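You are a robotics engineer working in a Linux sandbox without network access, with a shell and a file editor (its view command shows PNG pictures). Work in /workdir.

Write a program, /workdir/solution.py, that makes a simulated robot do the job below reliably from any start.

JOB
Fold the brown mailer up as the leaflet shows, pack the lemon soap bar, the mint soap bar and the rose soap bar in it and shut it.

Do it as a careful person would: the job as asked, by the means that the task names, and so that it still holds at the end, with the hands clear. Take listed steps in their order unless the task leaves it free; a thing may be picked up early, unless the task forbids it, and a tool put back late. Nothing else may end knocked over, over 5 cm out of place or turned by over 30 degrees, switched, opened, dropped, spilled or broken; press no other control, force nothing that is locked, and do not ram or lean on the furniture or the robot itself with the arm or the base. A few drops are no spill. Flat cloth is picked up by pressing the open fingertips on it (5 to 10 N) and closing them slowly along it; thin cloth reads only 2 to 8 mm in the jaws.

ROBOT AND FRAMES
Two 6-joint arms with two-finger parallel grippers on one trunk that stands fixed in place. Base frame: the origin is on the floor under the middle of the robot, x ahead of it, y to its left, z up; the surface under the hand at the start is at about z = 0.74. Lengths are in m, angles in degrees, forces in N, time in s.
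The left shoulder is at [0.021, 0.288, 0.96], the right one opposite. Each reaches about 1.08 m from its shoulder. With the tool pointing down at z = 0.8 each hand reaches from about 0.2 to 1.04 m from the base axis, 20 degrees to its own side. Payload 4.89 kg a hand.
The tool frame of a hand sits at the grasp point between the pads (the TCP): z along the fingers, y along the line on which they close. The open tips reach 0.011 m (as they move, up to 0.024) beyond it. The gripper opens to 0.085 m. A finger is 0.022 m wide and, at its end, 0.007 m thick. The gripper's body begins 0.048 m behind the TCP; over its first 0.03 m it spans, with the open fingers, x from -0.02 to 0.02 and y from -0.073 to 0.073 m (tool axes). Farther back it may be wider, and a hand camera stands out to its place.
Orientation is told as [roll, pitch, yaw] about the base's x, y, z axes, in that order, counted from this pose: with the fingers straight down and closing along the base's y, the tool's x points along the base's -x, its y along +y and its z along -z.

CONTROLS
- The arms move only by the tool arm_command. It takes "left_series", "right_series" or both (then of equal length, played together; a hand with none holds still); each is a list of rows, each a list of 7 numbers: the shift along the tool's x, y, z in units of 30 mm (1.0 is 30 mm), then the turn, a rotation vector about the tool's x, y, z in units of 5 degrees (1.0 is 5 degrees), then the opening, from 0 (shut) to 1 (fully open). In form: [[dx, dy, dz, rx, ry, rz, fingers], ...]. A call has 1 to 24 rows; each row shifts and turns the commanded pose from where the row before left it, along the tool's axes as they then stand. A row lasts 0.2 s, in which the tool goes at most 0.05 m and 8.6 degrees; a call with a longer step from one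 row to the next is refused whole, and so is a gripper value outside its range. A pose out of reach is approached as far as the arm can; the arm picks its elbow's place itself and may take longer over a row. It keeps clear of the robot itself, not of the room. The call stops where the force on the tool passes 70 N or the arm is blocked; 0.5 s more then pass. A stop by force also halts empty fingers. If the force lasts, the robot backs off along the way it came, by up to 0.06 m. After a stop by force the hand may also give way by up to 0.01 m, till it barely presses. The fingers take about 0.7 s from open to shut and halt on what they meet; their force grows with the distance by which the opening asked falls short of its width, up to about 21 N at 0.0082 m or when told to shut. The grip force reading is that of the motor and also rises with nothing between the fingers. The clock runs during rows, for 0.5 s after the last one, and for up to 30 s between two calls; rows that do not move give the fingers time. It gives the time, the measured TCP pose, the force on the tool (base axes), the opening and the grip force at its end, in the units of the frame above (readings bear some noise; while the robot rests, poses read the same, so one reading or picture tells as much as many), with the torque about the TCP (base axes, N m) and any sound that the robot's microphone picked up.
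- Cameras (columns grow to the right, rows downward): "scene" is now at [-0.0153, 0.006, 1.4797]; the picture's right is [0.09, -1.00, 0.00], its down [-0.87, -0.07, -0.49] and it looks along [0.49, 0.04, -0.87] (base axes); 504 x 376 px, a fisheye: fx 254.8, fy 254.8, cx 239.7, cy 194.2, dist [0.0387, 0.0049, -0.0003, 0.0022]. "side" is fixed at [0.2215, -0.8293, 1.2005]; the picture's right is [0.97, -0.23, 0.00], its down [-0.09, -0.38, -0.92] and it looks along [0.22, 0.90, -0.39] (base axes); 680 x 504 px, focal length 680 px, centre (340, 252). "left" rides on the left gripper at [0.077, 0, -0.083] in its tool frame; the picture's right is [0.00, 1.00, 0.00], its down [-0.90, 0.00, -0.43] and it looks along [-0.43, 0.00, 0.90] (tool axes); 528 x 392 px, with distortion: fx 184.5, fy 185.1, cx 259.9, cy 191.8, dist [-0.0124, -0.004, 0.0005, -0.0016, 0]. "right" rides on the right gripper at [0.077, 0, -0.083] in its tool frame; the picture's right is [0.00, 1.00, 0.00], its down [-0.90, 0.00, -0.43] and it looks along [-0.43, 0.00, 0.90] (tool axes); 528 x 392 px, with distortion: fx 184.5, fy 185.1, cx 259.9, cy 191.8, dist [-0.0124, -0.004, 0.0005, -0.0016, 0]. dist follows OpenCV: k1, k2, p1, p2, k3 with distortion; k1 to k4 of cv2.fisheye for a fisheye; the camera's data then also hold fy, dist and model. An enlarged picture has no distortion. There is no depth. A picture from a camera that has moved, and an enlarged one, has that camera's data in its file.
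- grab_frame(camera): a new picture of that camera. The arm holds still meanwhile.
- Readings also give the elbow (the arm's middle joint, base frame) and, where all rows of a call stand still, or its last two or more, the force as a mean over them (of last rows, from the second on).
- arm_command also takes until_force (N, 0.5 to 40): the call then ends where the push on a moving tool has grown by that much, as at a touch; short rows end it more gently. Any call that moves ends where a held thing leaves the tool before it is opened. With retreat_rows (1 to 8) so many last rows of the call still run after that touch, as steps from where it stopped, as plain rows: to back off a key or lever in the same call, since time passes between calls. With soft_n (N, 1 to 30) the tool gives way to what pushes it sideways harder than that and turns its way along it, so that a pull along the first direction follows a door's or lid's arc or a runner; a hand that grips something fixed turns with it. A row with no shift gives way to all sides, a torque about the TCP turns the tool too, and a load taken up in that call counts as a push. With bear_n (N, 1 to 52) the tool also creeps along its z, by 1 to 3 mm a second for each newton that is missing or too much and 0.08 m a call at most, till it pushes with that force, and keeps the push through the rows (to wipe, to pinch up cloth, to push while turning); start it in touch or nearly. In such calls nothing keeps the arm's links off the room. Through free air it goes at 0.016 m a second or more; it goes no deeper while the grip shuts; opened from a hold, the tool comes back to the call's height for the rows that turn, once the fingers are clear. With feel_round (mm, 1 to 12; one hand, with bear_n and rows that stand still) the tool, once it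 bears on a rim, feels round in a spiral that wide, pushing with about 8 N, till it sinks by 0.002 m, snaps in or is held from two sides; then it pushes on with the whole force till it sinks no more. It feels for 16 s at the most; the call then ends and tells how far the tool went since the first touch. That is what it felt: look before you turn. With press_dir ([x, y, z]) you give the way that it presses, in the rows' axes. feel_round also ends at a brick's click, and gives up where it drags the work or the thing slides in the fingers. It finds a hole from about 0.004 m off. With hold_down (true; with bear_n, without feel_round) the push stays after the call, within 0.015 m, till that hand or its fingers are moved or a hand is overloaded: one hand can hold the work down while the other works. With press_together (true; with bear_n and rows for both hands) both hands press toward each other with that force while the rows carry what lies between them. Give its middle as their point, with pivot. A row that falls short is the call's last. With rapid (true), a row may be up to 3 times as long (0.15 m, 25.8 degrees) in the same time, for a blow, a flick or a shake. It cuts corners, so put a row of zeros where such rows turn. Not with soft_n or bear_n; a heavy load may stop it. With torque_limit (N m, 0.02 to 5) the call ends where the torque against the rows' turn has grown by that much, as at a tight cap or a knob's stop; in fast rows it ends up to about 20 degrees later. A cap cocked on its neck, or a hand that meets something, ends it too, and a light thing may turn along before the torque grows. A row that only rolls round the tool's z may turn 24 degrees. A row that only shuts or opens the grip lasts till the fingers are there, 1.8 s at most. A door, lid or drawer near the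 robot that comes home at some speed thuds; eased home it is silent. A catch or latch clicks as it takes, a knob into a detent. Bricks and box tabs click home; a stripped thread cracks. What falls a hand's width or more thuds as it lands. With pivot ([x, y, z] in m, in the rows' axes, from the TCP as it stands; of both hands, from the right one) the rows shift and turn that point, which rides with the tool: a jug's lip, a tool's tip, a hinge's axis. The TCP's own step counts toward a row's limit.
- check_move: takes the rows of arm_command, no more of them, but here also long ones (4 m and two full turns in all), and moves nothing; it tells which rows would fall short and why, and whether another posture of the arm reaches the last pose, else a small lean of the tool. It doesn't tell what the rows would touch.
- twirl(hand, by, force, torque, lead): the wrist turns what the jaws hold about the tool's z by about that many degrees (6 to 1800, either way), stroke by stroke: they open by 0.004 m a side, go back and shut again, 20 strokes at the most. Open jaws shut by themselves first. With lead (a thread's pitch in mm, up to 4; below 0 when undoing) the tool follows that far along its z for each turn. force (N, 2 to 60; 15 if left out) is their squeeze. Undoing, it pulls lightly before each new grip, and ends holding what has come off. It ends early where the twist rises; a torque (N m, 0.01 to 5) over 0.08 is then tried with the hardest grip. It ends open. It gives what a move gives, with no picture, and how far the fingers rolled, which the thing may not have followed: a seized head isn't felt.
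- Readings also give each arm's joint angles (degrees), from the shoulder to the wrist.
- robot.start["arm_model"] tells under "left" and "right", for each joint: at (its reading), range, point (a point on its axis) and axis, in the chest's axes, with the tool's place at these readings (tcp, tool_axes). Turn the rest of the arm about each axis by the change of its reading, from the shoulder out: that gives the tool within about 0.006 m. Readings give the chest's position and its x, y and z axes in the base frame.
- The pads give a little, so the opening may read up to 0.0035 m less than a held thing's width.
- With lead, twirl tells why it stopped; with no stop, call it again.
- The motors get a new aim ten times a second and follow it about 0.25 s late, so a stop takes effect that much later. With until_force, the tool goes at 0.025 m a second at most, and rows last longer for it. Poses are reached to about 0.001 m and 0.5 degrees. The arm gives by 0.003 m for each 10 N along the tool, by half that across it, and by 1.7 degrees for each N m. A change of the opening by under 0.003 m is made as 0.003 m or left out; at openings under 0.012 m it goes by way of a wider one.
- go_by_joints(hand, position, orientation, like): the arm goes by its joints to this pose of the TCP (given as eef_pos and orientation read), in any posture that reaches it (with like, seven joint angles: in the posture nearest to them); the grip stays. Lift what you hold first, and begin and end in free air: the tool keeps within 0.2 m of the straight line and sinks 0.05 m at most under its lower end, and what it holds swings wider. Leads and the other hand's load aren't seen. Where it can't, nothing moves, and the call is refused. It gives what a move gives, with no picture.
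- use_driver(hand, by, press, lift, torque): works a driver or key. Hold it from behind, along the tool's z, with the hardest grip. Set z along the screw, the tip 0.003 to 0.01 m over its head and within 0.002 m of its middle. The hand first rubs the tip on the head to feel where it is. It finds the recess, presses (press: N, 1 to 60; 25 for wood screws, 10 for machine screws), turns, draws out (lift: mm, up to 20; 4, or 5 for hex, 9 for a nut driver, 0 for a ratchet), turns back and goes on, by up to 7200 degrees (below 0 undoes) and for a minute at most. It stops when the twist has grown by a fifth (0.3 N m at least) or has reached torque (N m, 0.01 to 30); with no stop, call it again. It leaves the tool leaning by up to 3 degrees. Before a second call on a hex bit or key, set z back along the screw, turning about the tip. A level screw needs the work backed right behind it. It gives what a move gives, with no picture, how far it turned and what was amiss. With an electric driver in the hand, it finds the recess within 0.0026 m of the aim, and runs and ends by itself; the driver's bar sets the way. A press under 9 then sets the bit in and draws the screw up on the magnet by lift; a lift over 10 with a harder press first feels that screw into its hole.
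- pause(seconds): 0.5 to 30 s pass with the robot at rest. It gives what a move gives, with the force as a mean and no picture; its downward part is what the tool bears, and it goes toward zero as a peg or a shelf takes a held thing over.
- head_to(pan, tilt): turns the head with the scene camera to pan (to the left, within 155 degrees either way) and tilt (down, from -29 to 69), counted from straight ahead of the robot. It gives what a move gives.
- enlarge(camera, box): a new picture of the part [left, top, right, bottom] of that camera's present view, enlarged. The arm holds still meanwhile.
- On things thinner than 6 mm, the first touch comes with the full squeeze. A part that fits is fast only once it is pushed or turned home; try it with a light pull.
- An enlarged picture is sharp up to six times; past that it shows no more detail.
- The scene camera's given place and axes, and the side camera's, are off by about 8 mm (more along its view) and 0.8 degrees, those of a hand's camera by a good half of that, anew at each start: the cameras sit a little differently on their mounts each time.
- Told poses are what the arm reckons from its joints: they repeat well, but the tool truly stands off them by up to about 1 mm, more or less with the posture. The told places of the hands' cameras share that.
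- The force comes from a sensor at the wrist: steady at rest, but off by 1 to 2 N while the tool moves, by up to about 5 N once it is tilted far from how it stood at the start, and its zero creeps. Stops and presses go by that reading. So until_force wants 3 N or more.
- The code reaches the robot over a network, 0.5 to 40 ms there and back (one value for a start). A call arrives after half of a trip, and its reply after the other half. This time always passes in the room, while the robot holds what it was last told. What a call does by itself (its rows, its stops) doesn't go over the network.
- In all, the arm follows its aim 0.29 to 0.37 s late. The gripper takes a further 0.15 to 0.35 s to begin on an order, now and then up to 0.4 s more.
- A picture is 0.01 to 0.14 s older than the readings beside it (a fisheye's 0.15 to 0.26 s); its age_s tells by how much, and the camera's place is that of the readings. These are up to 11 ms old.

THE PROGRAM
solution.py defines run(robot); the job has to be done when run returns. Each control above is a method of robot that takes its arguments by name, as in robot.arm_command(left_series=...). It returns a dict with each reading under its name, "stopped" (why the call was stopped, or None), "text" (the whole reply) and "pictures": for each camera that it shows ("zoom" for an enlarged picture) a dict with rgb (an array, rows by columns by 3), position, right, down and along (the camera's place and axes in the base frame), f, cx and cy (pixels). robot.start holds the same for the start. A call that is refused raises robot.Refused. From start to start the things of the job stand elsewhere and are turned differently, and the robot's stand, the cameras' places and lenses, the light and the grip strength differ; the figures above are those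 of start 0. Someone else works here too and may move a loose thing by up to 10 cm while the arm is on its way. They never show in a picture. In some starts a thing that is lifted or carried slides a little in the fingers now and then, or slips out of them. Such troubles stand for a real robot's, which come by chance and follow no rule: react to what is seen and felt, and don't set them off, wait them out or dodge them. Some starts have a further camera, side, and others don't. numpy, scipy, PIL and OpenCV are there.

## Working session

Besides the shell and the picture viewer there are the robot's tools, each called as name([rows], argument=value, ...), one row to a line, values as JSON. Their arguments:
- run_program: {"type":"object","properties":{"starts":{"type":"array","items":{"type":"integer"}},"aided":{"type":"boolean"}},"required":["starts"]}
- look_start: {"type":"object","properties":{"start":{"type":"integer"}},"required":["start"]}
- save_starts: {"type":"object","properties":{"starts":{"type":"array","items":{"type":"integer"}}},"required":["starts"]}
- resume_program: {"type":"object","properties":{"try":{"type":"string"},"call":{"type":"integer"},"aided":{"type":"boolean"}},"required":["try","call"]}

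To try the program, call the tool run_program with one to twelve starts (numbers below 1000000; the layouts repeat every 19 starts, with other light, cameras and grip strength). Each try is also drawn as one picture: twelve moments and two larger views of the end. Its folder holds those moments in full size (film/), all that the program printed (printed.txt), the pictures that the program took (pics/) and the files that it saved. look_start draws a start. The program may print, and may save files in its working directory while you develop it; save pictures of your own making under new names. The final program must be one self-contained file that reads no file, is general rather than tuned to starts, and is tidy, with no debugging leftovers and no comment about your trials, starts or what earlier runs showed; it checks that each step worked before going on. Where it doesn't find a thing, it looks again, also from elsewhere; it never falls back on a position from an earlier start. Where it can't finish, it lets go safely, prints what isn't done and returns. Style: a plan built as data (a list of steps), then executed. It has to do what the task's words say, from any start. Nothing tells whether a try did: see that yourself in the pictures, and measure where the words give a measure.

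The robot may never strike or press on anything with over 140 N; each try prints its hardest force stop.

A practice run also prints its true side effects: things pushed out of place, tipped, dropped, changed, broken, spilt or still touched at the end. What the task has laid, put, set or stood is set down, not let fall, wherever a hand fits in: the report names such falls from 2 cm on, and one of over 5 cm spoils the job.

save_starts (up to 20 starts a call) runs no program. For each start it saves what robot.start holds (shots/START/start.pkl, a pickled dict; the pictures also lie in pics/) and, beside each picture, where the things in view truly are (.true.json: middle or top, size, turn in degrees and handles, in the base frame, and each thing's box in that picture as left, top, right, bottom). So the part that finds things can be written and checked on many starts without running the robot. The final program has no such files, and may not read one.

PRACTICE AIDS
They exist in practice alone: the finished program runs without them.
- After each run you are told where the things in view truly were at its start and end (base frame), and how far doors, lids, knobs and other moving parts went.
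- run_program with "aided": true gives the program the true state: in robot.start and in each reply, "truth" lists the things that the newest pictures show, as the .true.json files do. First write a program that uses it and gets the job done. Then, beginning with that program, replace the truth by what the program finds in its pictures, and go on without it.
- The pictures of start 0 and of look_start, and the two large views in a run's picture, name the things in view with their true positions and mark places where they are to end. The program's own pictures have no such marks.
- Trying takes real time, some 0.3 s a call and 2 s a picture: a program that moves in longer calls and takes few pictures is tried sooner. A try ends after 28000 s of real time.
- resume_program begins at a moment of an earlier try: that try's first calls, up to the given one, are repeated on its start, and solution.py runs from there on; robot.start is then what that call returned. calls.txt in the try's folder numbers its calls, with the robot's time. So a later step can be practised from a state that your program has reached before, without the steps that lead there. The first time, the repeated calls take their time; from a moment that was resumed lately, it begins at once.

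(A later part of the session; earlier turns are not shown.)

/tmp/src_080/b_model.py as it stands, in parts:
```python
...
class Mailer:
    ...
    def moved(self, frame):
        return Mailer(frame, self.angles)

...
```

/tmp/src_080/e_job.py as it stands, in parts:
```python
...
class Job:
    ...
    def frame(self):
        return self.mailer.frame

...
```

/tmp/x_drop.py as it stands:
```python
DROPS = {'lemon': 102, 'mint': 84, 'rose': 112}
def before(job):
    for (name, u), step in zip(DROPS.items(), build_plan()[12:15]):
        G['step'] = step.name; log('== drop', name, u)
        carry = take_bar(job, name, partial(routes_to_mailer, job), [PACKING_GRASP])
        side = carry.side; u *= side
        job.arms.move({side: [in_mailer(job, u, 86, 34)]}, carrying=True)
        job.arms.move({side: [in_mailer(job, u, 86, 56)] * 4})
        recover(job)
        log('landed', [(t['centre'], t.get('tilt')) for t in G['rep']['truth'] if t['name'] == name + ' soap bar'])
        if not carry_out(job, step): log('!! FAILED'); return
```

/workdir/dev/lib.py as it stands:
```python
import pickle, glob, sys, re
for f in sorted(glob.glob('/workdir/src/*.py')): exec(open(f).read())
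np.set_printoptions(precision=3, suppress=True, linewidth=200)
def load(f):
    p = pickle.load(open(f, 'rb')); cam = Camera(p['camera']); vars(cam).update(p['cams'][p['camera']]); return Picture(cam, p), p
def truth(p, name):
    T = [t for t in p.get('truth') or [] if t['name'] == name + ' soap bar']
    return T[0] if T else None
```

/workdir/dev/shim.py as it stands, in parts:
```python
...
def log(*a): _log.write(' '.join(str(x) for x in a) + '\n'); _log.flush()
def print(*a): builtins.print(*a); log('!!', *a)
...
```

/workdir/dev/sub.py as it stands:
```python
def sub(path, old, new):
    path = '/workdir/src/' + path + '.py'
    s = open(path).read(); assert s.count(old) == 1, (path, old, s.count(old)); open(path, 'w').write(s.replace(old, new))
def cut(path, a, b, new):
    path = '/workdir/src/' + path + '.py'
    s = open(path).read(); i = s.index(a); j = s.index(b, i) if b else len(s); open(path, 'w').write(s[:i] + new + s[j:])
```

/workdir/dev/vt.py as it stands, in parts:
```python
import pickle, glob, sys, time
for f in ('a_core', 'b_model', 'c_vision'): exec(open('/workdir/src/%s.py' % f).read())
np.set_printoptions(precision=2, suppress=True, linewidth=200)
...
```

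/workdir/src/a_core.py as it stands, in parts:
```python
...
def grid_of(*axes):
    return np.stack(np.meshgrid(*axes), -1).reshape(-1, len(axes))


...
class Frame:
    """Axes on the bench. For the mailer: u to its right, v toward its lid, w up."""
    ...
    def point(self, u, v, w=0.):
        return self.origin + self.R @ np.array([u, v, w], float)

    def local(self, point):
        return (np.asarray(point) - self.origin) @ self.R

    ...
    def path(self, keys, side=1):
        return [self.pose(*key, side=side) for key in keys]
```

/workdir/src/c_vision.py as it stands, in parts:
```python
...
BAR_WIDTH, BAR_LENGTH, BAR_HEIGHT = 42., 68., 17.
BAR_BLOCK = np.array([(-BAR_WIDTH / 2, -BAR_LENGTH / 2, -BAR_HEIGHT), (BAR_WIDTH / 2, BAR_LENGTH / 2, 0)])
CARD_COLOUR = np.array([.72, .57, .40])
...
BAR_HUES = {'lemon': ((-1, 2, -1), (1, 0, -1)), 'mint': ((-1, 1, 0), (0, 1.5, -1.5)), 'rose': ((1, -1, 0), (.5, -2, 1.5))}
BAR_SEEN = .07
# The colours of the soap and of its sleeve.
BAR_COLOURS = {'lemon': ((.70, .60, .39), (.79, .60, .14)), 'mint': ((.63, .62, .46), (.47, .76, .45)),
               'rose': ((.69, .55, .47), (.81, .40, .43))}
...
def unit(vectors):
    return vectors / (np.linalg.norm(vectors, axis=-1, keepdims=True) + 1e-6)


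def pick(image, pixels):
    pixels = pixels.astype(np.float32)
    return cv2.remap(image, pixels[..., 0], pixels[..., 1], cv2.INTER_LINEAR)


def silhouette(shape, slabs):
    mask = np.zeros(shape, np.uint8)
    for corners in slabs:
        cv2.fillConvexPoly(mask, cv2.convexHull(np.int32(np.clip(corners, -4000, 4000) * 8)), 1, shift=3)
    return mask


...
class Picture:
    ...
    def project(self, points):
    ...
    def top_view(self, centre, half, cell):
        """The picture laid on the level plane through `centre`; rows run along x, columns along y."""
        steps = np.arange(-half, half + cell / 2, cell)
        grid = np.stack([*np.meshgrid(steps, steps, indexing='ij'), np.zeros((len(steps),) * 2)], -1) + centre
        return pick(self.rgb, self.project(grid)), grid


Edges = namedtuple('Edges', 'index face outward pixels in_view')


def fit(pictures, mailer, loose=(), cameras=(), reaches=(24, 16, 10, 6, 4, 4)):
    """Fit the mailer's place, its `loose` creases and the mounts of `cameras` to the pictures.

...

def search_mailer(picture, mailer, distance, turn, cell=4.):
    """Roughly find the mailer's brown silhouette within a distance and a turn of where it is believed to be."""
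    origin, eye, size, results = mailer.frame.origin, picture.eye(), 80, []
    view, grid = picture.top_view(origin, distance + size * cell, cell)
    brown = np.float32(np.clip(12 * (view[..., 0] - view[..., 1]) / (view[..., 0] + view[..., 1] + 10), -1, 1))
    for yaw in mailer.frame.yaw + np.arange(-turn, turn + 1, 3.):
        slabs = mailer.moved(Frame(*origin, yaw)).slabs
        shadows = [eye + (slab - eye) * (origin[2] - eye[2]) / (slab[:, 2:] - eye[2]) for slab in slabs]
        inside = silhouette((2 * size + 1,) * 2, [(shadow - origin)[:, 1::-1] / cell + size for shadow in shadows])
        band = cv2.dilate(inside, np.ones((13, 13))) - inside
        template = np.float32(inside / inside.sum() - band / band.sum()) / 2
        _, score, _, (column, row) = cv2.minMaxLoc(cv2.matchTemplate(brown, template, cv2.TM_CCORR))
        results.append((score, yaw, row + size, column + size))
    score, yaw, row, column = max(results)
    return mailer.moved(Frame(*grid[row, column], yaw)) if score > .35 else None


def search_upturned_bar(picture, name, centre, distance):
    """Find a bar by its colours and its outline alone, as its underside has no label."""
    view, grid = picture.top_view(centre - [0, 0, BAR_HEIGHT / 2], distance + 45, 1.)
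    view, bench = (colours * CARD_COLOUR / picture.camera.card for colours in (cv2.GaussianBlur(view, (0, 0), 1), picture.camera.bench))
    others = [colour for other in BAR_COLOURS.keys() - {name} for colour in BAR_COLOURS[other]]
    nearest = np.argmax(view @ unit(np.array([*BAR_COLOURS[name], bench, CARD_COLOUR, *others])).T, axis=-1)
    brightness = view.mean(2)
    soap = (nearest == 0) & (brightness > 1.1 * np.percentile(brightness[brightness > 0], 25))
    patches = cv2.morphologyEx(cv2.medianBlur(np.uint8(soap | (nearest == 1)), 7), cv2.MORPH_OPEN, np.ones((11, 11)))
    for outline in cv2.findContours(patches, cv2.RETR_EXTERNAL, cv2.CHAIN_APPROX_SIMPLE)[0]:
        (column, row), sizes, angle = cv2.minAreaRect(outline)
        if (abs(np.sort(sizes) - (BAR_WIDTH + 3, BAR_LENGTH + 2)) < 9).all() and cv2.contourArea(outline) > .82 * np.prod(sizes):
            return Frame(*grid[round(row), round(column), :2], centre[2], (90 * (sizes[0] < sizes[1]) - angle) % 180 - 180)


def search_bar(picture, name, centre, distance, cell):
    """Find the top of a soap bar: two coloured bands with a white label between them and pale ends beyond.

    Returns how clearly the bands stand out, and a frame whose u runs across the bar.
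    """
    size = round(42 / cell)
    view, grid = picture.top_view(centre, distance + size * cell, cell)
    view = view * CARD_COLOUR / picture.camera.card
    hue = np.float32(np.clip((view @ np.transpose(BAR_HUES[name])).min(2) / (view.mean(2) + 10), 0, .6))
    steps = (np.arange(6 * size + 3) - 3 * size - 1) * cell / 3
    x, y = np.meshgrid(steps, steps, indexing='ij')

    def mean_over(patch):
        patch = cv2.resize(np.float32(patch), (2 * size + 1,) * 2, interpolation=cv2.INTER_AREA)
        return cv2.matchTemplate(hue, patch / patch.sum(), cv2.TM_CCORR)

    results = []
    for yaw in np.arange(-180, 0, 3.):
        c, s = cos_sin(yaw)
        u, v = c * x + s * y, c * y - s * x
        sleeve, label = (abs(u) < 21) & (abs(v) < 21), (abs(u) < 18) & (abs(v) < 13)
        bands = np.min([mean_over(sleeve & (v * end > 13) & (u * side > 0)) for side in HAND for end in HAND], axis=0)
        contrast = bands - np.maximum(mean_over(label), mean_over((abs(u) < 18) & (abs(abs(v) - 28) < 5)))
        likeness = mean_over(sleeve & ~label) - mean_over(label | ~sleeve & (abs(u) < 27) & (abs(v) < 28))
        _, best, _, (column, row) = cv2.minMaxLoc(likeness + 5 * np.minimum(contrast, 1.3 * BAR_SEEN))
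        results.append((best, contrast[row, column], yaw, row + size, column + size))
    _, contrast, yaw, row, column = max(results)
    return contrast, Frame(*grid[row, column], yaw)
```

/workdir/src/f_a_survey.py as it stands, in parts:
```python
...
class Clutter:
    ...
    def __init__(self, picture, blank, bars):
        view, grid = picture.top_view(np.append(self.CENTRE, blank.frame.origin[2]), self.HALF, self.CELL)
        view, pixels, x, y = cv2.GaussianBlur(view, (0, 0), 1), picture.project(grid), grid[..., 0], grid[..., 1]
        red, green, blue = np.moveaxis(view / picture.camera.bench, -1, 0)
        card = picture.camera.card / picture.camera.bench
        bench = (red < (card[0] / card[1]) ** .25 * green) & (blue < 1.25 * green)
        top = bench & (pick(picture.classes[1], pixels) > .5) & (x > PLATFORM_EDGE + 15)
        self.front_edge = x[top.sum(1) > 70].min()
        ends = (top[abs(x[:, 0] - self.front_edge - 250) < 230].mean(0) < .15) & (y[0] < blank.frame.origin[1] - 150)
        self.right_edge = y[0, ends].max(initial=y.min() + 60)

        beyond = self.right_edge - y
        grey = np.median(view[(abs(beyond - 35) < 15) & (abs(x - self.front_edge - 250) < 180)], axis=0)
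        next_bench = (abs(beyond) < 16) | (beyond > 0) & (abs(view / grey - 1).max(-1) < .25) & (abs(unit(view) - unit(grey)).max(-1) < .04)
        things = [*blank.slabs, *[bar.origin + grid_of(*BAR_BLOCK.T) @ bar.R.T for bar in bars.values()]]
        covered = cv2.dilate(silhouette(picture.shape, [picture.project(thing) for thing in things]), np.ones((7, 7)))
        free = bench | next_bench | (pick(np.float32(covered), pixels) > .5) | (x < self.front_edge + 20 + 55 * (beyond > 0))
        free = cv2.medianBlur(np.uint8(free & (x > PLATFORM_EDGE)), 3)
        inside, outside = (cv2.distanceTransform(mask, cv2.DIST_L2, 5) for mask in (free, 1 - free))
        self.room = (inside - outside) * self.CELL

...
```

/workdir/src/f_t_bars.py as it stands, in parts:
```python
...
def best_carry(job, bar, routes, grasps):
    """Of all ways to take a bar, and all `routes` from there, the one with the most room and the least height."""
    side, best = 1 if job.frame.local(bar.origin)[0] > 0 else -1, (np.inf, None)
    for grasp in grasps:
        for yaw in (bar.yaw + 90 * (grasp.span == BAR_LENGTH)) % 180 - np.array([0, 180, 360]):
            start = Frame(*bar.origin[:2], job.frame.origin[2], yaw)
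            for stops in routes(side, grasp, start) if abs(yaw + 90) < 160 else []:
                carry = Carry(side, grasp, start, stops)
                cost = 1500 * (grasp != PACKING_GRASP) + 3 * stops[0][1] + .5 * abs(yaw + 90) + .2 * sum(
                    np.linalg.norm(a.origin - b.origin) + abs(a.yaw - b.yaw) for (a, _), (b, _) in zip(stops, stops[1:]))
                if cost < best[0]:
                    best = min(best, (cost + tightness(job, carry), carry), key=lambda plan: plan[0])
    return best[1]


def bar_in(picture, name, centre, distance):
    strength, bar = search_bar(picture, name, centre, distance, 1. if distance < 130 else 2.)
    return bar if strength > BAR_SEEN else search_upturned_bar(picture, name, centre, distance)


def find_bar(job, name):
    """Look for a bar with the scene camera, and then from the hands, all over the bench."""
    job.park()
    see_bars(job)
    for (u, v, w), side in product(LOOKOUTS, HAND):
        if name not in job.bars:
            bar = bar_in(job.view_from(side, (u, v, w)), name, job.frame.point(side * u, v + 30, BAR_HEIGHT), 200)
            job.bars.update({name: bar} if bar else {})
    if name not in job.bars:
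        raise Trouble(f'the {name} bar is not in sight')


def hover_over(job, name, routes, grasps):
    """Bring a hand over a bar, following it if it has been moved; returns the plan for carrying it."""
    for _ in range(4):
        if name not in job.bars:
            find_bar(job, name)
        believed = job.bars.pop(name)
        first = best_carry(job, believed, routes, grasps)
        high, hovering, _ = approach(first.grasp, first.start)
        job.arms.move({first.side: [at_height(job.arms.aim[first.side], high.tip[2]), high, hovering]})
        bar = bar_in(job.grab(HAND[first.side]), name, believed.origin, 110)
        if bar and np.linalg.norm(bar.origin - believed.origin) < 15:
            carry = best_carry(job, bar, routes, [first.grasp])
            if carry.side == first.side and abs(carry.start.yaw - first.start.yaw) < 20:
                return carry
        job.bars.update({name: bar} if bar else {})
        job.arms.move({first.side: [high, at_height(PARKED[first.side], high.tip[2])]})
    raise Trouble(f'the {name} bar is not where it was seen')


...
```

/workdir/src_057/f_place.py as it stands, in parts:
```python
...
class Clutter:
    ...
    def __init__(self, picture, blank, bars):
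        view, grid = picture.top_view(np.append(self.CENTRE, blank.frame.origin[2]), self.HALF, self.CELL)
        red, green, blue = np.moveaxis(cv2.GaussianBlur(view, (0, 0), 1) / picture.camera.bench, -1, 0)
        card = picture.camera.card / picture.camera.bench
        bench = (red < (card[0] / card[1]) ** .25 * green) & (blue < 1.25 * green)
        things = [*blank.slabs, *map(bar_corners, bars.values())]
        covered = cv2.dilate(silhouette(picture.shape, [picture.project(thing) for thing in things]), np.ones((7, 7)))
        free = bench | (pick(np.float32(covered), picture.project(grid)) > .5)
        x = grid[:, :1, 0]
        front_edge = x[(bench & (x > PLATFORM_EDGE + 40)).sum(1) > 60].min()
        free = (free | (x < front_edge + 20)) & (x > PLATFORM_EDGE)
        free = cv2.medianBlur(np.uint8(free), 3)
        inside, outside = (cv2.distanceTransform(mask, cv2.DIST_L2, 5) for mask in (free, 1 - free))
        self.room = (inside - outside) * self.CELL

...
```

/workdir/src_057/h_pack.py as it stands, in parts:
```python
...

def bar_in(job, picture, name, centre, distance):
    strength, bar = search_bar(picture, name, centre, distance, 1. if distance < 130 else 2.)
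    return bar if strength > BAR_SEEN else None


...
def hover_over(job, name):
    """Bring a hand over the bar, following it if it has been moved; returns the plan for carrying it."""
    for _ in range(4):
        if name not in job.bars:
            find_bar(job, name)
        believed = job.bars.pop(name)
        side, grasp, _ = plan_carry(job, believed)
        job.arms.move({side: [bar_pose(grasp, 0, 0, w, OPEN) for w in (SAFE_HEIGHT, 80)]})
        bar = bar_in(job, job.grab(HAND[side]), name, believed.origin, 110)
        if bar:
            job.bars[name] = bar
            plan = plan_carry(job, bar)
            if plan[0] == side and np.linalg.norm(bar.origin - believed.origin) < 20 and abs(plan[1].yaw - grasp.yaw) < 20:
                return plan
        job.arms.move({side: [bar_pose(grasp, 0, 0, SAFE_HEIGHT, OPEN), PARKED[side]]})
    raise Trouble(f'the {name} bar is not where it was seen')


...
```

View /tmp/m.png

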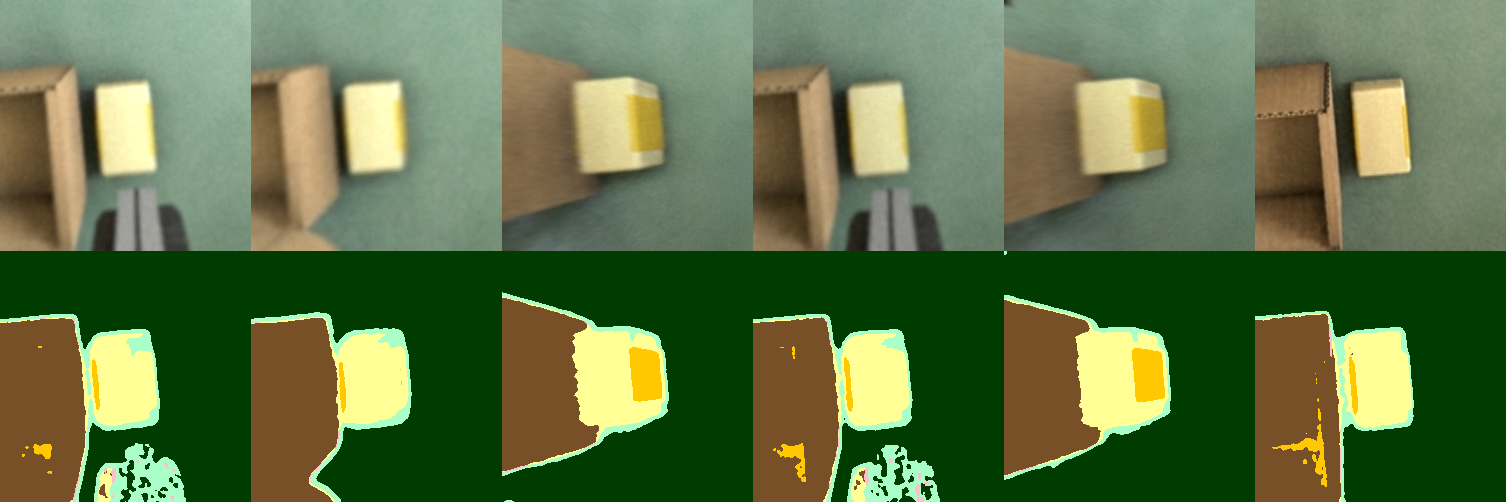

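```bash
cd /workdir && python3 - <<'E'
import sys; sys.path.insert(0,'dev')
from sub import *
cut('c_vision', 'def search_mailer(', 'def search_bar(', '''def search_mailer(picture, mailer, distance, turn, cell=4.):
    """Roughly find the mailer's brown silhouette within a distance and a turn of where it is believed to be."""
    origin, size, results = mailer.frame.origin, 80, []
    view, grid = picture.top_view(origin, distance + size * cell, cell)
    brown = np.float32(np.clip(12 * (view[..., 0] - view[..., 1]) / (view[..., 0] + view[..., 1] + 10), -1, 1))
    for yaw in mailer.frame.yaw + np.arange(-turn, turn + 1, 3.):
        inside = picture.top_silhouette(mailer.moved(Frame(*origin, yaw)).slabs, origin, size, cell)
        band = cv2.dilate(inside, np.ones((13, 13))) - inside
        template = np.float32(inside / inside.sum() - band / band.sum()) / 2
        _, score, _, (column, row) = cv2.minMaxLoc(cv2.matchTemplate(brown, template, cv2.TM_CCORR))
        results.append((score, yaw, row + size, column + size))
    score, yaw, row, column = max(results)
    return mailer.moved(Frame(*grid[row, column], yaw)) if score > .35 else None


def bar_corners(bar):
    return bar.origin + grid_of(*BAR_BLOCK.T) @ bar.R.T


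def search_upturned_bar(picture, name, centre, distance, cell=1.5):
    """Find a bar by its colours and its silhouette alone, as its underside has no label."""
    middle, size = centre - [0, 0, BAR_HEIGHT / 2], round((distance + 45) / cell)
    view, grid = picture.top_view(middle, size * cell, cell)
    view, bench = (colours * CARD_COLOUR / picture.camera.card for colours in (cv2.blur(view, (2, 2)), picture.camera.bench))
    others = [colour for other in BAR_COLOURS.keys() - {name} for colour in BAR_COLOURS[other]]
    nearest = np.argmax(view @ unit(np.array([*BAR_COLOURS[name], bench, CARD_COLOUR, *others])).T, axis=-1)
    brightness = view.mean(2)
    coloured = np.uint8((nearest == 0) & (brightness > 1.1 * np.percentile(brightness[brightness > 0], 25)) | (nearest == 1))
    count, labels = cv2.connectedComponents(cv2.morphologyEx(cv2.medianBlur(coloured, 5), cv2.MORPH_OPEN, np.ones((7, 7))))
    best = UPTURNED_BAR_SEEN, None
    for patch in (labels == label for label in range(1, count)):
        for yaw in range(-180, 0, 3) if .6 < patch.sum() * cell ** 2 / (BAR_WIDTH * BAR_LENGTH) < 3 else ():
            bar = Frame(*grid[patch].mean(0)[:2], centre[2], yaw)
            shape = picture.top_silhouette([bar_corners(bar)], middle, size, cell) > 0
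            best = max(best, ((shape & patch).sum() / (shape | patch).sum(), bar), key=lambda found: found[0])
    return best[1]


''')
sub('c_vision', """        return pick(self.rgb, self.project(grid)), grid
""", """        return pick(self.rgb, self.project(grid)), grid

    def top_silhouette(self, slabs, centre, size, cell):
        \"\"\"The silhouette that slabs have in such a view, `size` cells either way.\"\"\"
        eye = self.eye()
        shadows = [eye + (slab - eye) * (centre[2] - eye[2]) / (slab[:, 2:] - eye[2]) for slab in slabs]
        return silhouette((2 * size + 1,) * 2, [(shadow - centre)[:, 1::-1] / cell + size for shadow in shadows])
""")
sub('c_vision', "BAR_SEEN = .07\n", "BAR_SEEN, UPTURNED_BAR_SEEN = .07, .76\n")
sub('f_a_survey', "*[bar.origin + grid_of(*BAR_BLOCK.T) @ bar.R.T for bar in bars.values()]]", "*map(bar_corners, bars.values())]")
E
cat > /tmp/und.py <<'E'
src = ''.join(open(f).read() for f in sorted(__import__('glob').glob('/workdir/src/*.py')))
exec(open('/workdir/dev/lib.py').read())
i = src.index('def search_upturned_bar'); exec(src[i:src.index('def search_bar(')].replace('return best[1]', 'return best').replace('UPTURNED_BAR_SEEN', '.4'))
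pos, neg, n = [], [], 0
for f in sorted(sum([glob.glob(a + '/v*.pkl') for a in sys.argv[1:]], [])):
    pic, p = load(f)
    if '082' in f and int(f[-7:-4]) > 330: continue
    if pic.camera.card is None or p['camera'] == 'scene' or not (p['tag'].startswith(('pack', 'make')) or p['tag'] == ''): continue
    z = 757.; e = pic.position; a = pic.axes[2]; c = e + a * (z - e[2]) / a[2]
    if np.linalg.norm(c - e) > 420: continue
    for name in BAR_HUES:
        t = truth(p, name); s, F = search_upturned_bar(pic, name, c, 200); n += 1
        d = np.linalg.norm(F.origin[:2] - np.array(t['centre'][:2]) * 1000) if t and F else 999
        if t and t.get('tilt', 0) > 20:
            if abs(np.array(t['centre'][:2]) * 1000 - c[:2]).max() < 150: pos.append('%s %s t%d %.2f d%.1f y%s' % (f[5:8] + f[-9:-4], name, t['tilt'], s, d, F and round((F.yaw - t['yaw'] + 90) % 180 - 90)))
        elif F and d > 15:
            o = [m for m in BAR_HUES if truth(p, m) and np.linalg.norm(F.origin[:2] - np.array(truth(p, m)['centre'][:2]) * 1000) < 15]
            neg.append((round(float(s), 2), name, f[5:], F.origin[:2].round(), o))
neg.sort(key=lambda x: -x[0])
print(n); print(*pos, sep=' | '); print(sum(x[0] > .76 for x in neg), 'false'); print(*neg[:8], sep='\n')
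E
time python3 /tmp/und.py runs/08[12]* runs/078* runs/071* runs/067*
```

```text
570
081/v238 lemon t180 0.85 d3.9 y0 | 081/v251 mint t180 0.88 d7.1 y-2 | 081/v264 mint t180 0.86 d7.8 y1 | 081/v264 rose t180 0.88 d3.9 y3 | 082/v254 lemon t180 0.78 d5.2 y-2 | 082/v278 lemon t180 0.82 d3.7 y-5 | 082/v282 lemon t180 0.84 d6.2 y-2 | 082/v293 lemon t180 0.81 d4.5 y-5 | 082/v297 lemon t180 0.84 d5.9 y-2 | 082/v308 lemon t180 0.81 d3.8 y-2 | 082/v312 lemon t180 0.85 d6.7 y-2 | 082/v323 lemon t180 0.83 d3.4 y-2 | 082/v327 lemon t180 0.84 d6.2 y-2
16 false
(0.88, 'mint', '071_start89/v318.pkl', array([ 544., -296.]), [])
(0.85, 'rose', '071_start92/v224.pkl', array([714., 495.]), [])
(0.85, 'mint', '078_start108/v314.pkl', array([ 646., -311.]), [])
(0.82, 'mint', '067_start67/v220.pkl', array([760., 556.]), [])
(0.82, 'rose', '067_start70/v278.pkl', array([779., 193.]), [])
(0.82, 'mint', '071_start78/v256.pkl', array([632., -46.]), [])
(0.8, 'mint', '071_start78/v285.pkl', array([426., 195.]), [])
(0.8, 'mint', '071_start89/v336.pkl', array([ 510., -220.]), [])
real	0m18.806s
user	0m15.906s
sys	0m2.362s
```

```bash
cd /workdir && python3 - <<'E'
import sys; sys.path.insert(0,'dev')
from sub import *
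cut('c_vision', 'def search_upturned_bar(', '    view, grid = picture.top_view(middle, size', '''def search_upturned_bar(picture, name, frame, cell=1.5):
    """Find a bar that has tumbled off a side wall, in or beside the mailer, by colour and shape: its underside has no label."""
    middle, size = frame.point(0, 0, BAR_HEIGHT / 2), 200
''')
cut('c_vision', '    for patch in (labels == label', '            shape = picture.top_sil', '''    for patch in (labels == label for label in range(1, count)):
        u, v, _ = frame.local(grid[patch].mean(0))
        likely = abs(u) < 240 and abs(v) < 80 and .6 < patch.sum() * cell ** 2 / (BAR_WIDTH * BAR_LENGTH) < 3
        for yaw in range(-180, 0, 3) if likely else ():
            bar = Frame(*frame.point(u, v, BAR_HEIGHT), yaw)
''')
sub('f_t_bars', "def bar_in(picture, name,", "def bar_in(job, picture, name,")
sub('f_t_bars', "search_upturned_bar(picture, name, centre, distance)", "search_upturned_bar(picture, name, job.frame)")
sub('f_t_bars', "bar_in(job.view_from", "bar_in(job, job.view_from")
sub('f_t_bars', "bar_in(job.grab", "bar_in(job, job.grab")
sub('h_pack', "bar_in(job.grab", "bar_in(job, job.grab")
E
sed -i "s/search_upturned_bar(pic, name, c, 200)/search_upturned_bar(pic, name, Frame(*p['mailer'][:4]))/; s/F.origin\[:2\].round()/Frame(*p['mailer'][:4]).local(F.origin)[:2].round()/" /tmp/und.py; time python3 /tmp/und.py runs/08[12]* runs/078* runs/071* runs/06[3579]*
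```

```text
897
081/v238 lemon t180 0.85 d3.9 y-3 | 081/v251 mint t180 0.88 d7.1 y1 | 081/v264 mint t180 0.85 d7.8 y-5 | 081/v264 rose t180 0.88 d4.0 y-3 | 082/v254 lemon t180 0.78 d5.0 y-5 | 082/v278 lemon t180 0.81 d3.4 y-2 | 082/v282 lemon t180 0.85 d6.1 y-5 | 082/v293 lemon t180 0.81 d4.5 y-2 | 082/v297 lemon t180 0.85 d5.5 y-2 | 082/v308 lemon t180 0.82 d3.8 y-5 | 082/v312 lemon t180 0.85 d5.8 y-2 | 082/v323 lemon t180 0.83 d3.4 y1 | 082/v327 lemon t180 0.85 d6.2 y-5
1 false
(0.77, 'lemon', '065_start47/v243.pkl', array([66., 20.]), [])
(0.75, 'mint', '071_start58/v226.pkl', array([-190.,   70.]), [])
(0.75, 'lemon', '071_start89/v336.pkl', array([ 57., -50.]), [])
(0.74, 'mint', '067_start58/v221.pkl', array([-189.,   68.]), [])
(0.72, 'lemon', '078_start108/v314.pkl', array([25., 31.]), [])
(0.71, 'mint', '067_start67/v237.pkl', array([150.,  14.]), [])
(0.68, 'lemon', '078_start81/v272.pkl', array([-103.,   35.]), [])
(0.67, 'mint', '067_start41/v257.pkl', array([136.,  55.]), [])
real	0m23.897s
user	0m18.235s
sys	0m5.350s
```

```bash
cd /workdir && dev/build resume=runs/078_start98/s12.pkl extra=/tmp/x_drop.py last=12; cat > dev/d <<'E'
#!/bin/bash
# short log of the last run
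f=$(ls -d /workdir/runs/* | tail -1)/log.txt
grep -E "^==|^landed|^!!|carry|^ALL|^END|Trace|Error|MOVED|F [-0-9,]*[0-9]{2}|   \(" $f | grep -v 'changed by' | sed 's/Trouble while trying to//' | cut -c1-${1:-150} | head -${2:-40}
E
chmod +x dev/d
```

```text
resume at call 225
```

resume_program(try="078_start98", call=225, aided=true)

```text
start 98: the program ran to its end; ended at 1223 s after 419 calls; force stops 0; side effects: parcel lemon was dropped, not set down; lemon soap bar was let fall 7 cm into its place; picture: runs/083_start98/film.png
truly, at the start (base frame, m): brown mailer middle [0.451, -0.13, 0.741], turned -90.0 degrees; lemon soap bar middle [0.67, 0.091, 0.748], turned -22.0 degrees; brown mailer inside top [0.455, -0.13, 0.743], turned -90.0 degrees; mint soap bar middle [0.567, -0.361, 0.748], turned -87.0 degrees; rose soap bar middle [0.735, -0.271, 0.748], turned 158.0 degrees; filter housing middle [0.575, -0.453, 0.789], turned -90.0 degrees; filter housing middle [0.485, -0.453, 0.789], turned -90.0 degrees; carbon cartridge middle [0.5, -0.535, 0.783], turned -90.0 degrees; mineral cartridge middle [0.58, -0.535, 0.783], turned -90.0 degrees; filter housing middle [0.665, -0.453, 0.789], turned -90.0 degrees; silt cartridge middle [0.66, -0.535, 0.783], turned -90.0 degrees; red ringed valve middle [0.55, 0.28, 0.774], turned -90.0 degrees; blue button middle [0.62, 0.28, 0.747], turned -90.0 degrees; brown mailer left lid wing middle [0.614, -0.024, 0.741], turned to 0.0 degrees (shut 90.0, open 0.0); brown mailer right inner wall middle [0.452, -0.324, 0.741], turned to -0.0 degrees (shut 90.0, open 0.0); brown mailer left back ear middle [0.532, -0.017, 0.741], turned to 0.0 degrees (shut 90.0, open 0.0)
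truly, at the end (base frame, m): brown mailer middle [0.446, -0.095, 0.741], turned -85.0 degrees; lemon soap bar middle [0.436, 0.041, 0.748], turned 93.0 degrees; brown mailer inside top [0.45, -0.095, 0.743], turned -85.0 degrees; mint soap bar middle [0.567, -0.361, 0.748], turned -87.0 degrees; rose soap bar middle [0.735, -0.271, 0.748], turned 158.0 degrees; brown mailer right lid wing middle [0.508, -0.195, 0.854], turned to 0.2 degrees (shut 90.0, open 0.0); brown mailer right wall top middle [0.454, -0.185, 0.804], turned to 93.1 degrees (shut 90.0, open 0.0); valve collar middle [0.455, 0.385, 0.754], turned -90.0 degrees; filter housing middle [0.485, -0.453, 0.789], turned -90.0 degrees; spout ring middle [0.467, 0.305, 0.746], turned -90.0 degrees; brown mailer right outer wall middle [0.454, -0.188, 0.773], turned to 89.6 degrees (shut 90.0, open 0.0); brown mailer tuck flap middle [0.499, -0.09, 0.932], turned to -1.4 degrees (shut 90.0, open 0.0); brown mailer right inner wall middle [0.454, -0.181, 0.773], turned to 86.2 degrees (shut 90.0, open 0.0); blue ringed valve middle [0.55, 0.338, 0.774], turned -90.0 degrees; red ringed valve middle [0.55, 0.28, 0.774], turned -90.0 degrees; brown mailer right back ear middle [0.483, -0.182, 0.772], turned to 89.4 degrees (shut 90.0, open 0.0)
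truly, parts that move: brown mailer left lid wing turns from 90 (shut) to 0 (open) degrees: 0 at the start, 0 to 0.5 on the way, 0.5 at the end; brown mailer right inner wall turns from 90 (shut) to 0 (open) degrees: -0 at the start, -0 to 86.2 on the way, 86.2 at the end; brown mailer left back ear turns from 90 (shut) to 0 (open) degrees: 0 at the start, 0 to 0 on the way, 0 at the end; brown mailer right lid wing turns from 90 (shut) to 0 (open) degrees: 0.2 at the start, 0.2 to 0.2 on the way, 0.2 at the end; brown mailer right wall top turns from 90 (shut) to 0 (open) degrees: 93.1 at the start, 93.1 to 93.1 on the way, 93.1 at the end; brown mailer right outer wall turns from 90 (shut) to 0 (open) degrees: 89.6 at the start, 89.6 to 89.6 on the way, 89.6 at the end; brown mailer tuck flap turns from 90 (shut) to 0 (open) degrees: -1.4 at the start, -1.4 to -1.4 on the way, -1.4 at the end; brown mailer right back ear turns from 90 (shut) to 0 (open) degrees: 89.4 at the start, 89.4 to 89.4 on the way, 89.4 at the end
Trouble while trying to pack the lemon soap bar: the lemon bar is not where it was seen
Trouble while trying to pack the lemon soap bar: the lemon bar is not where it was seen
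Trouble while trying to pack the lemon soap bar: the lemon bar is not where it was seen
Trouble while trying to pack the lemon soap bar: the lemon bar is not where it was seen
Trouble while trying to pack the lemon soap bar: the lemon bar is not where it was seen
Trouble while trying to pack the lemon soap bar: the lemon bar is not where it was seen
Trouble while trying to pack the lemon soap bar: the lemon bar is not where it was seen
Trouble while trying to pack the lemon soap bar: the lemon bar is not where it was seen
```

```bash
cd /workdir && dev/d
```

```text
== drop lemon 102
  carry -1 (42.0, -10) yaw -21 [[-165, 240, 36, -21], [-220, 240, 36, -84], [-220, -25, 36, -84], [-165, -15, 86, -84]] tight 0 0.0s
  carry -1 (42.0, -10) yaw -21 [[-165, 240, 36, -21], [-220, 240, 36, -84], [-220, -25, 36, -84], [-165, -15, 86, -84]] tight 0 0.0s
landed [([0.436, 0.041, 0.748], 180)]
  carry -1 (42.0, -35) yaw -213 [[-114, 46, 36, -213], [-180, 46, 36, -213], [-180, -24, 36, -213], [-195, -24, 36, -213], [-195, -24, 25, -213]] tigh
  carry -1 (42.0, -35) yaw -210 [[-115, 48, 36, -210], [-220, 48, 36, -164], [-220, -24, 36, -164], [-195, -24, 36, -164], [-195, -24, 25, -164]] tigh
  carry -1 (42.0, -35) yaw -207 [[-115, 48, 36, -207], [-220, 48, 36, -164], [-220, -24, 36, -164], [-195, -24, 36, -164], [-195, -24, 25, -164]] tigh
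  carry -1 (42.0, -35) yaw -213 [[-114, 46, 36, -213], [-180, 46, 36, -213], [-180, -24, 36, -213], [-195, -24, 36, -213], [-195, -24, 25, -213]] tigh
!!  pack the lemon soap bar: the lemon bar is not where it was seen
  carry -1 (42.0, -35) yaw -204 [[-115, 48, 36, -204], [-220, 48, 36, -164], [-220, -25, 36, -164], [-194, -25, 36, -164], [-194, -25, 25, -164]] tigh
  carry -1 (42.0, -35) yaw -207 [[-115, 47, 36, -207], [-220, 47, 36, -164], [-220, -25, 36, -164], [-194, -25, 36, -164], [-194, -25, 25, -164]] tigh
  carry -1 (42.0, -35) yaw -207 [[-115, 48, 36, -207], [-219, 48, 36, -164], [-220, -25, 36, -164], [-194, -25, 36, -164], [-194, -25, 25, -164]] tigh
  carry -1 (42.0, -35) yaw -207 [[-115, 48, 36, -207], [-220, 48, 36, -164], [-220, -25, 36, -164], [-194, -25, 36, -164], [-194, -25, 25, -164]] tigh
!!  pack the lemon soap bar: the lemon bar is not where it was seen
  carry -1 (42.0, -35) yaw -204 [[-115, 47, 36, -204], [-220, 47, 36, -164], [-220, -25, 36, -164], [-195, -25, 36, -164], [-195, -25, 25, -164]] tigh
  carry -1 (42.0, -35) yaw -207 [[-115, 47, 36, -207], [-220, 47, 36, -164], [-220, -25, 36, -164], [-195, -25, 36, -164], [-195, -25, 25, -164]] tigh
  carry -1 (42.0, -35) yaw -210 [[-115, 47, 36, -210], [-220, 47, 36, -164], [-220, -25, 36, -164], [-195, -25, 36, -164], [-195, -25, 25, -164]] tigh
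  carry -1 (42.0, -35) yaw -210 [[-115, 48, 36, -210], [-220, 48, 36, -164], [-220, -25, 36, -164], [-195, -25, 36, -164], [-195, -25, 25, -164]] tigh
!!  pack the lemon soap bar: the lemon bar is not where it was seen
  carry -1 (42.0, -35) yaw -210 [[-117, 50, 36, -210], [-220, 50, 36, -164], [-220, -24, 36, -164], [-195, -24, 36, -164], [-195, -24, 25, -164]] tigh
  carry -1 (42.0, -35) yaw -207 [[-116, 48, 36, -207], [-220, 48, 36, -164], [-220, -24, 36, -164], [-195, -24, 36, -164], [-195, -24, 25, -164]] tigh
  carry -1 (42.0, -35) yaw -207 [[-116, 49, 36, -207], [-220, 49, 36, -164], [-220, -24, 36, -164], [-195, -24, 36, -164], [-195, -24, 25, -164]] tigh
  carry -1 (42.0, -35) yaw -207 [[-116, 50, 36, -207], [-220, 50, 36, -164], [-220, -24, 36, -164], [-195, -24, 36, -164], [-195, -24, 25, -164]] tigh
!!  pack the lemon soap bar: the lemon bar is not where it was seen
  carry -1 (42.0, -35) yaw -207 [[-115, 47, 36, -207], [-220, 47, 36, -164], [-220, -24, 36, -164], [-195, -25, 36, -164], [-195, -25, 25, -164]] tigh
  carry -1 (42.0, -35) yaw -207 [[-115, 48, 36, -207], [-220, 48, 36, -164], [-220, -24, 36, -164], [-195, -25, 36, -164], [-195, -25, 25, -164]] tigh
  carry -1 (42.0, -35) yaw -207 [[-115, 48, 36, -207], [-220, 48, 36, -164], [-220, -24, 36, -164], [-195, -25, 36, -164], [-195, -25, 25, -164]] tigh
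  carry -1 (42.0, -35) yaw -207 [[-114, 47, 36, -207], [-220, 47, 36, -164], [-220, -24, 36, -164], [-195, -25, 36, -164], [-195, -25, 25, -164]] tigh
!!  pack the lemon soap bar: the lemon bar is not where it was seen
  carry -1 (42.0, -35) yaw -213 [[-115, 46, 36, -213], [-180, 46, 36, -213], [-180, -24, 36, -213], [-195, -24, 36, -213], [-195, -24, 25, -213]] tigh
  carry -1 (42.0, -35) yaw -207 [[-116, 47, 36, -207], [-219, 47, 36, -164], [-220, -24, 36, -164], [-195, -24, 36, -164], [-195, -24, 25, -164]] tigh
  carry -1 (42.0, -35) yaw -210 [[-116, 48, 36, -210], [-220, 48, 36, -164], [-220, -24, 36, -164], [-195, -24, 36, -164], [-195, -24, 25, -164]] tigh
  carry -1 (42.0, -35) yaw -207 [[-115, 47, 36, -207], [-220, 47, 36, -164], [-220, -24, 36, -164], [-195, -24, 36, -164], [-195, -24, 25, -164]] tigh
!!  pack the lemon soap bar: the lemon bar is not where it was seen
  carry -1 (42.0, -35) yaw -207 [[-115, 48, 36, -207], [-220, 48, 36, -164], [-220, -24, 36, -164], [-195, -24, 36, -164], [-195, -24, 25, -164]] tigh
  carry -1 (42.0, -35) yaw -213 [[-115, 47, 36, -213], [-180, 47, 36, -213], [-180, -24, 36, -213], [-195, -24, 36, -213], [-195, -24, 25, -213]] tigh
  carry -1 (42.0, -35) yaw -213 [[-113, 46, 36, -213], [-180, 46, 36, -213], [-180, -24, 36, -213], [-195, -24, 36, -213], [-195, -24, 25, -213]] tigh
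  carry -1 (42.0, -35) yaw -207 [[-116, 49, 36, -207], [-220, 49, 36, -164], [-220, -24, 36, -164], [-195, -24, 36, -164], [-195, -24, 25, -164]] tigh
!!  pack the lemon soap bar: the lemon bar is not where it was seen
  carry -1 (42.0, -35) yaw -207 [[-115, 47, 36, -207], [-219, 47, 36, -164], [-219, -24, 36, -164], [-194, -24, 36, -164], [-194, -24, 25, -164]] tigh
```

```bash
cd /workdir && ls src runs | tail -40 && diff -r src /tmp/src_080 | head -250
```

```text
078_start108
078_start110
078_start113
078_start81
078_start96
078_start97
078_start98
079_start101
079_start102
079_start103
079_start108
079_start113
079_start97
080_start200
080_start201
080_start202
080_start203
080_start204
080_start205
080_start206
080_start207
080_start208
080_start209
081_start98
082_start98
083_start98

src:
a_core.py
b_model.py
c_vision.py
d_arms.py
e_job.py
f_a_survey.py
f_t_bars.py
f_u_room.py
g_fold.py
h_pack.py
i_shut.py
j_plan.py
diff -r src/a_core.py /tmp/src_080/a_core.py
9d8
< from itertools import product
32,35d30
< 
< 
< def grid_of(*axes):
<     return np.stack(np.meshgrid(*axes), -1).reshape(-1, len(axes))
diff -r src/c_vision.py /tmp/src_080/c_vision.py
6d5
< BAR_BLOCK = np.array([(-BAR_WIDTH / 2, -BAR_LENGTH / 2, -BAR_HEIGHT), (BAR_WIDTH / 2, BAR_LENGTH / 2, 0)])
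10,13c9
< BAR_SEEN, UPTURNED_BAR_SEEN = .07, .76
< # The colours of the soap and of its sleeve.
< BAR_COLOURS = {'lemon': ((.70, .60, .39), (.79, .60, .14)), 'mint': ((.63, .62, .46), (.47, .76, .45)),
<                'rose': ((.69, .55, .47), (.81, .40, .43))}
---
> BAR_SEEN = .07
136,141d131
<     def top_silhouette(self, slabs, centre, size, cell):
<         """The silhouette that slabs have in such a view, `size` cells either way."""
<         eye = self.eye()
<         shadows = [eye + (slab - eye) * (centre[2] - eye[2]) / (slab[:, 2:] - eye[2]) for slab in slabs]
<         return silhouette((2 * size + 1,) * 2, [(shadow - centre)[:, 1::-1] / cell + size for shadow in shadows])
< 
184a175,184
> def best_match(image, grid, templates, method):
>     """Slide each of {yaw: template} over a top view; returns the best score and the frame that has it."""
>     results = []
>     for yaw, template in templates.items():
>         _, score, _, (column, row) = cv2.minMaxLoc(cv2.matchTemplate(np.float32(image), np.float32(template), method))
>         results.append((score, yaw, row + len(template) // 2, column + len(template) // 2))
>     score, yaw, row, column = max(results)
>     return score, Frame(*grid[row, column], yaw)
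> 
> 
187c187
<     origin, size, results = mailer.frame.origin, 80, []
---
>     origin, eye, size = mailer.frame.origin, picture.eye(), 80
189c189,190
<     brown = np.float32(np.clip(12 * (view[..., 0] - view[..., 1]) / (view[..., 0] + view[..., 1] + 10), -1, 1))
---
>     brown = np.clip(12 * (view[..., 0] - view[..., 1]) / (view[..., 0] + view[..., 1] + 10), -1, 1)
>     templates = {}
191c192,194
<         inside = picture.top_silhouette(mailer.moved(Frame(*origin, yaw)).slabs, origin, size, cell)
---
>         slabs = mailer.moved(Frame(*origin, yaw)).slabs
>         shadows = [eye + (slab - eye) * (origin[2] - eye[2]) / (slab[:, 2:] - eye[2]) for slab in slabs]
>         inside = silhouette((2 * size + 1,) * 2, [(shadow - origin)[:, 1::-1] / cell + size for shadow in shadows])
193,222c196,198
<         template = np.float32(inside / inside.sum() - band / band.sum()) / 2
<         _, score, _, (column, row) = cv2.minMaxLoc(cv2.matchTemplate(brown, template, cv2.TM_CCORR))
<         results.append((score, yaw, row + size, column + size))
<     score, yaw, row, column = max(results)
<     return mailer.moved(Frame(*grid[row, column], yaw)) if score > .35 else None
< 
< 
< def bar_corners(bar):
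<     return bar.origin + grid_of(*BAR_BLOCK.T) @ bar.R.T
< 
< 
< def search_upturned_bar(picture, name, frame, cell=1.5):
<     """Find a bar that has tumbled off a side wall, in or beside the mailer, by colour and shape: its underside has no label."""
<     middle, size = frame.point(0, 0, BAR_HEIGHT / 2), 200
<     view, grid = picture.top_view(middle, size * cell, cell)
<     view, bench = (colours * CARD_COLOUR / picture.camera.card for colours in (cv2.blur(view, (2, 2)), picture.camera.bench))
<     others = [colour for other in BAR_COLOURS.keys() - {name} for colour in BAR_COLOURS[other]]
<     nearest = np.argmax(view @ unit(np.array([*BAR_COLOURS[name], bench, CARD_COLOUR, *others])).T, axis=-1)
<     brightness = view.mean(2)
<     coloured = np.uint8((nearest == 0) & (brightness > 1.1 * np.percentile(brightness[brightness > 0], 25)) | (nearest == 1))
<     count, labels = cv2.connectedComponents(cv2.morphologyEx(cv2.medianBlur(coloured, 5), cv2.MORPH_OPEN, np.ones((7, 7))))
<     best = UPTURNED_BAR_SEEN, None
<     for patch in (labels == label for label in range(1, count)):
<         u, v, _ = frame.local(grid[patch].mean(0))
<         likely = abs(u) < 240 and abs(v) < 80 and .6 < patch.sum() * cell ** 2 / (BAR_WIDTH * BAR_LENGTH) < 3
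<         for yaw in range(-180, 0, 3) if likely else ():
<             bar = Frame(*frame.point(u, v, BAR_HEIGHT), yaw)
<             shape = picture.top_silhouette([bar_corners(bar)], middle, size, cell) > 0
<             best = max(best, ((shape & patch).sum() / (shape | patch).sum(), bar), key=lambda found: found[0])
<     return best[1]
---
>         templates[yaw] = (inside / inside.sum() - band / band.sum()) / 2
>     score, frame = best_match(brown, grid, templates, cv2.TM_CCORR)
>     return mailer.moved(frame) if score > .35 else None
diff -r src/f_a_survey.py /tmp/src_080/f_a_survey.py
7a8,12
> BAR_BLOCK = np.array([(-BAR_WIDTH / 2, -BAR_LENGTH / 2, -BAR_HEIGHT), (BAR_WIDTH / 2, BAR_LENGTH / 2, 0)])
> 
> 
> def grid_of(*axes):
>     return np.stack(np.meshgrid(*axes), -1).reshape(-1, len(axes))
29c34
<         things = [*blank.slabs, *map(bar_corners, bars.values())]
---
>         things = [*blank.slabs, *[bar.origin + grid_of(*BAR_BLOCK.T) @ bar.R.T for bar in bars.values()]]
diff -r src/f_t_bars.py /tmp/src_080/f_t_bars.py
9d8
< LOOKOUTS = [(140, -30, 160), (0, 160, SAFE_HEIGHT), (190, 160, SAFE_HEIGHT), (240, -10, SAFE_HEIGHT), (20, -30, 160)]
79c78
< def bar_in(job, picture, name, centre, distance):
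---
> def bar_in(picture, name, centre, distance):
81c80
<     return bar if strength > BAR_SEEN else search_upturned_bar(picture, name, job.frame)
---
>     return bar if strength > BAR_SEEN else None
88c87
<     for (u, v, w), side in product(LOOKOUTS, HAND):
---
>     for side, u, v in [(side, u, v) for u, v in ((0, 190), (190, 190), (240, 20), (0, 0)) for side in HAND]:
90c89,90
<             bar = bar_in(job, job.view_from(side, (u, v, w)), name, job.frame.point(side * u, v + 30, BAR_HEIGHT), 200)
---
>             picture = job.view_from(side, (u, v - 30, SAFE_HEIGHT, 0, 0, 0, 0))
>             bar = bar_in(picture, name, job.frame.point(side * u, v, BAR_HEIGHT), 200)
105c105
<         bar = bar_in(job, job.grab(HAND[first.side]), name, believed.origin, 110)
---
>         bar = bar_in(job.grab(HAND[first.side]), name, believed.origin, 110)
diff -r src/h_pack.py /tmp/src_080/h_pack.py
78c78
<     bar = bar_in(job, job.grab(HAND[side]), name, job.frame.point(0, 0, CARD + BAR_HEIGHT), 80)
---
>     bar = bar_in(job.grab(HAND[side]), name, job.frame.point(0, 0, CARD + BAR_HEIGHT), 80)
```

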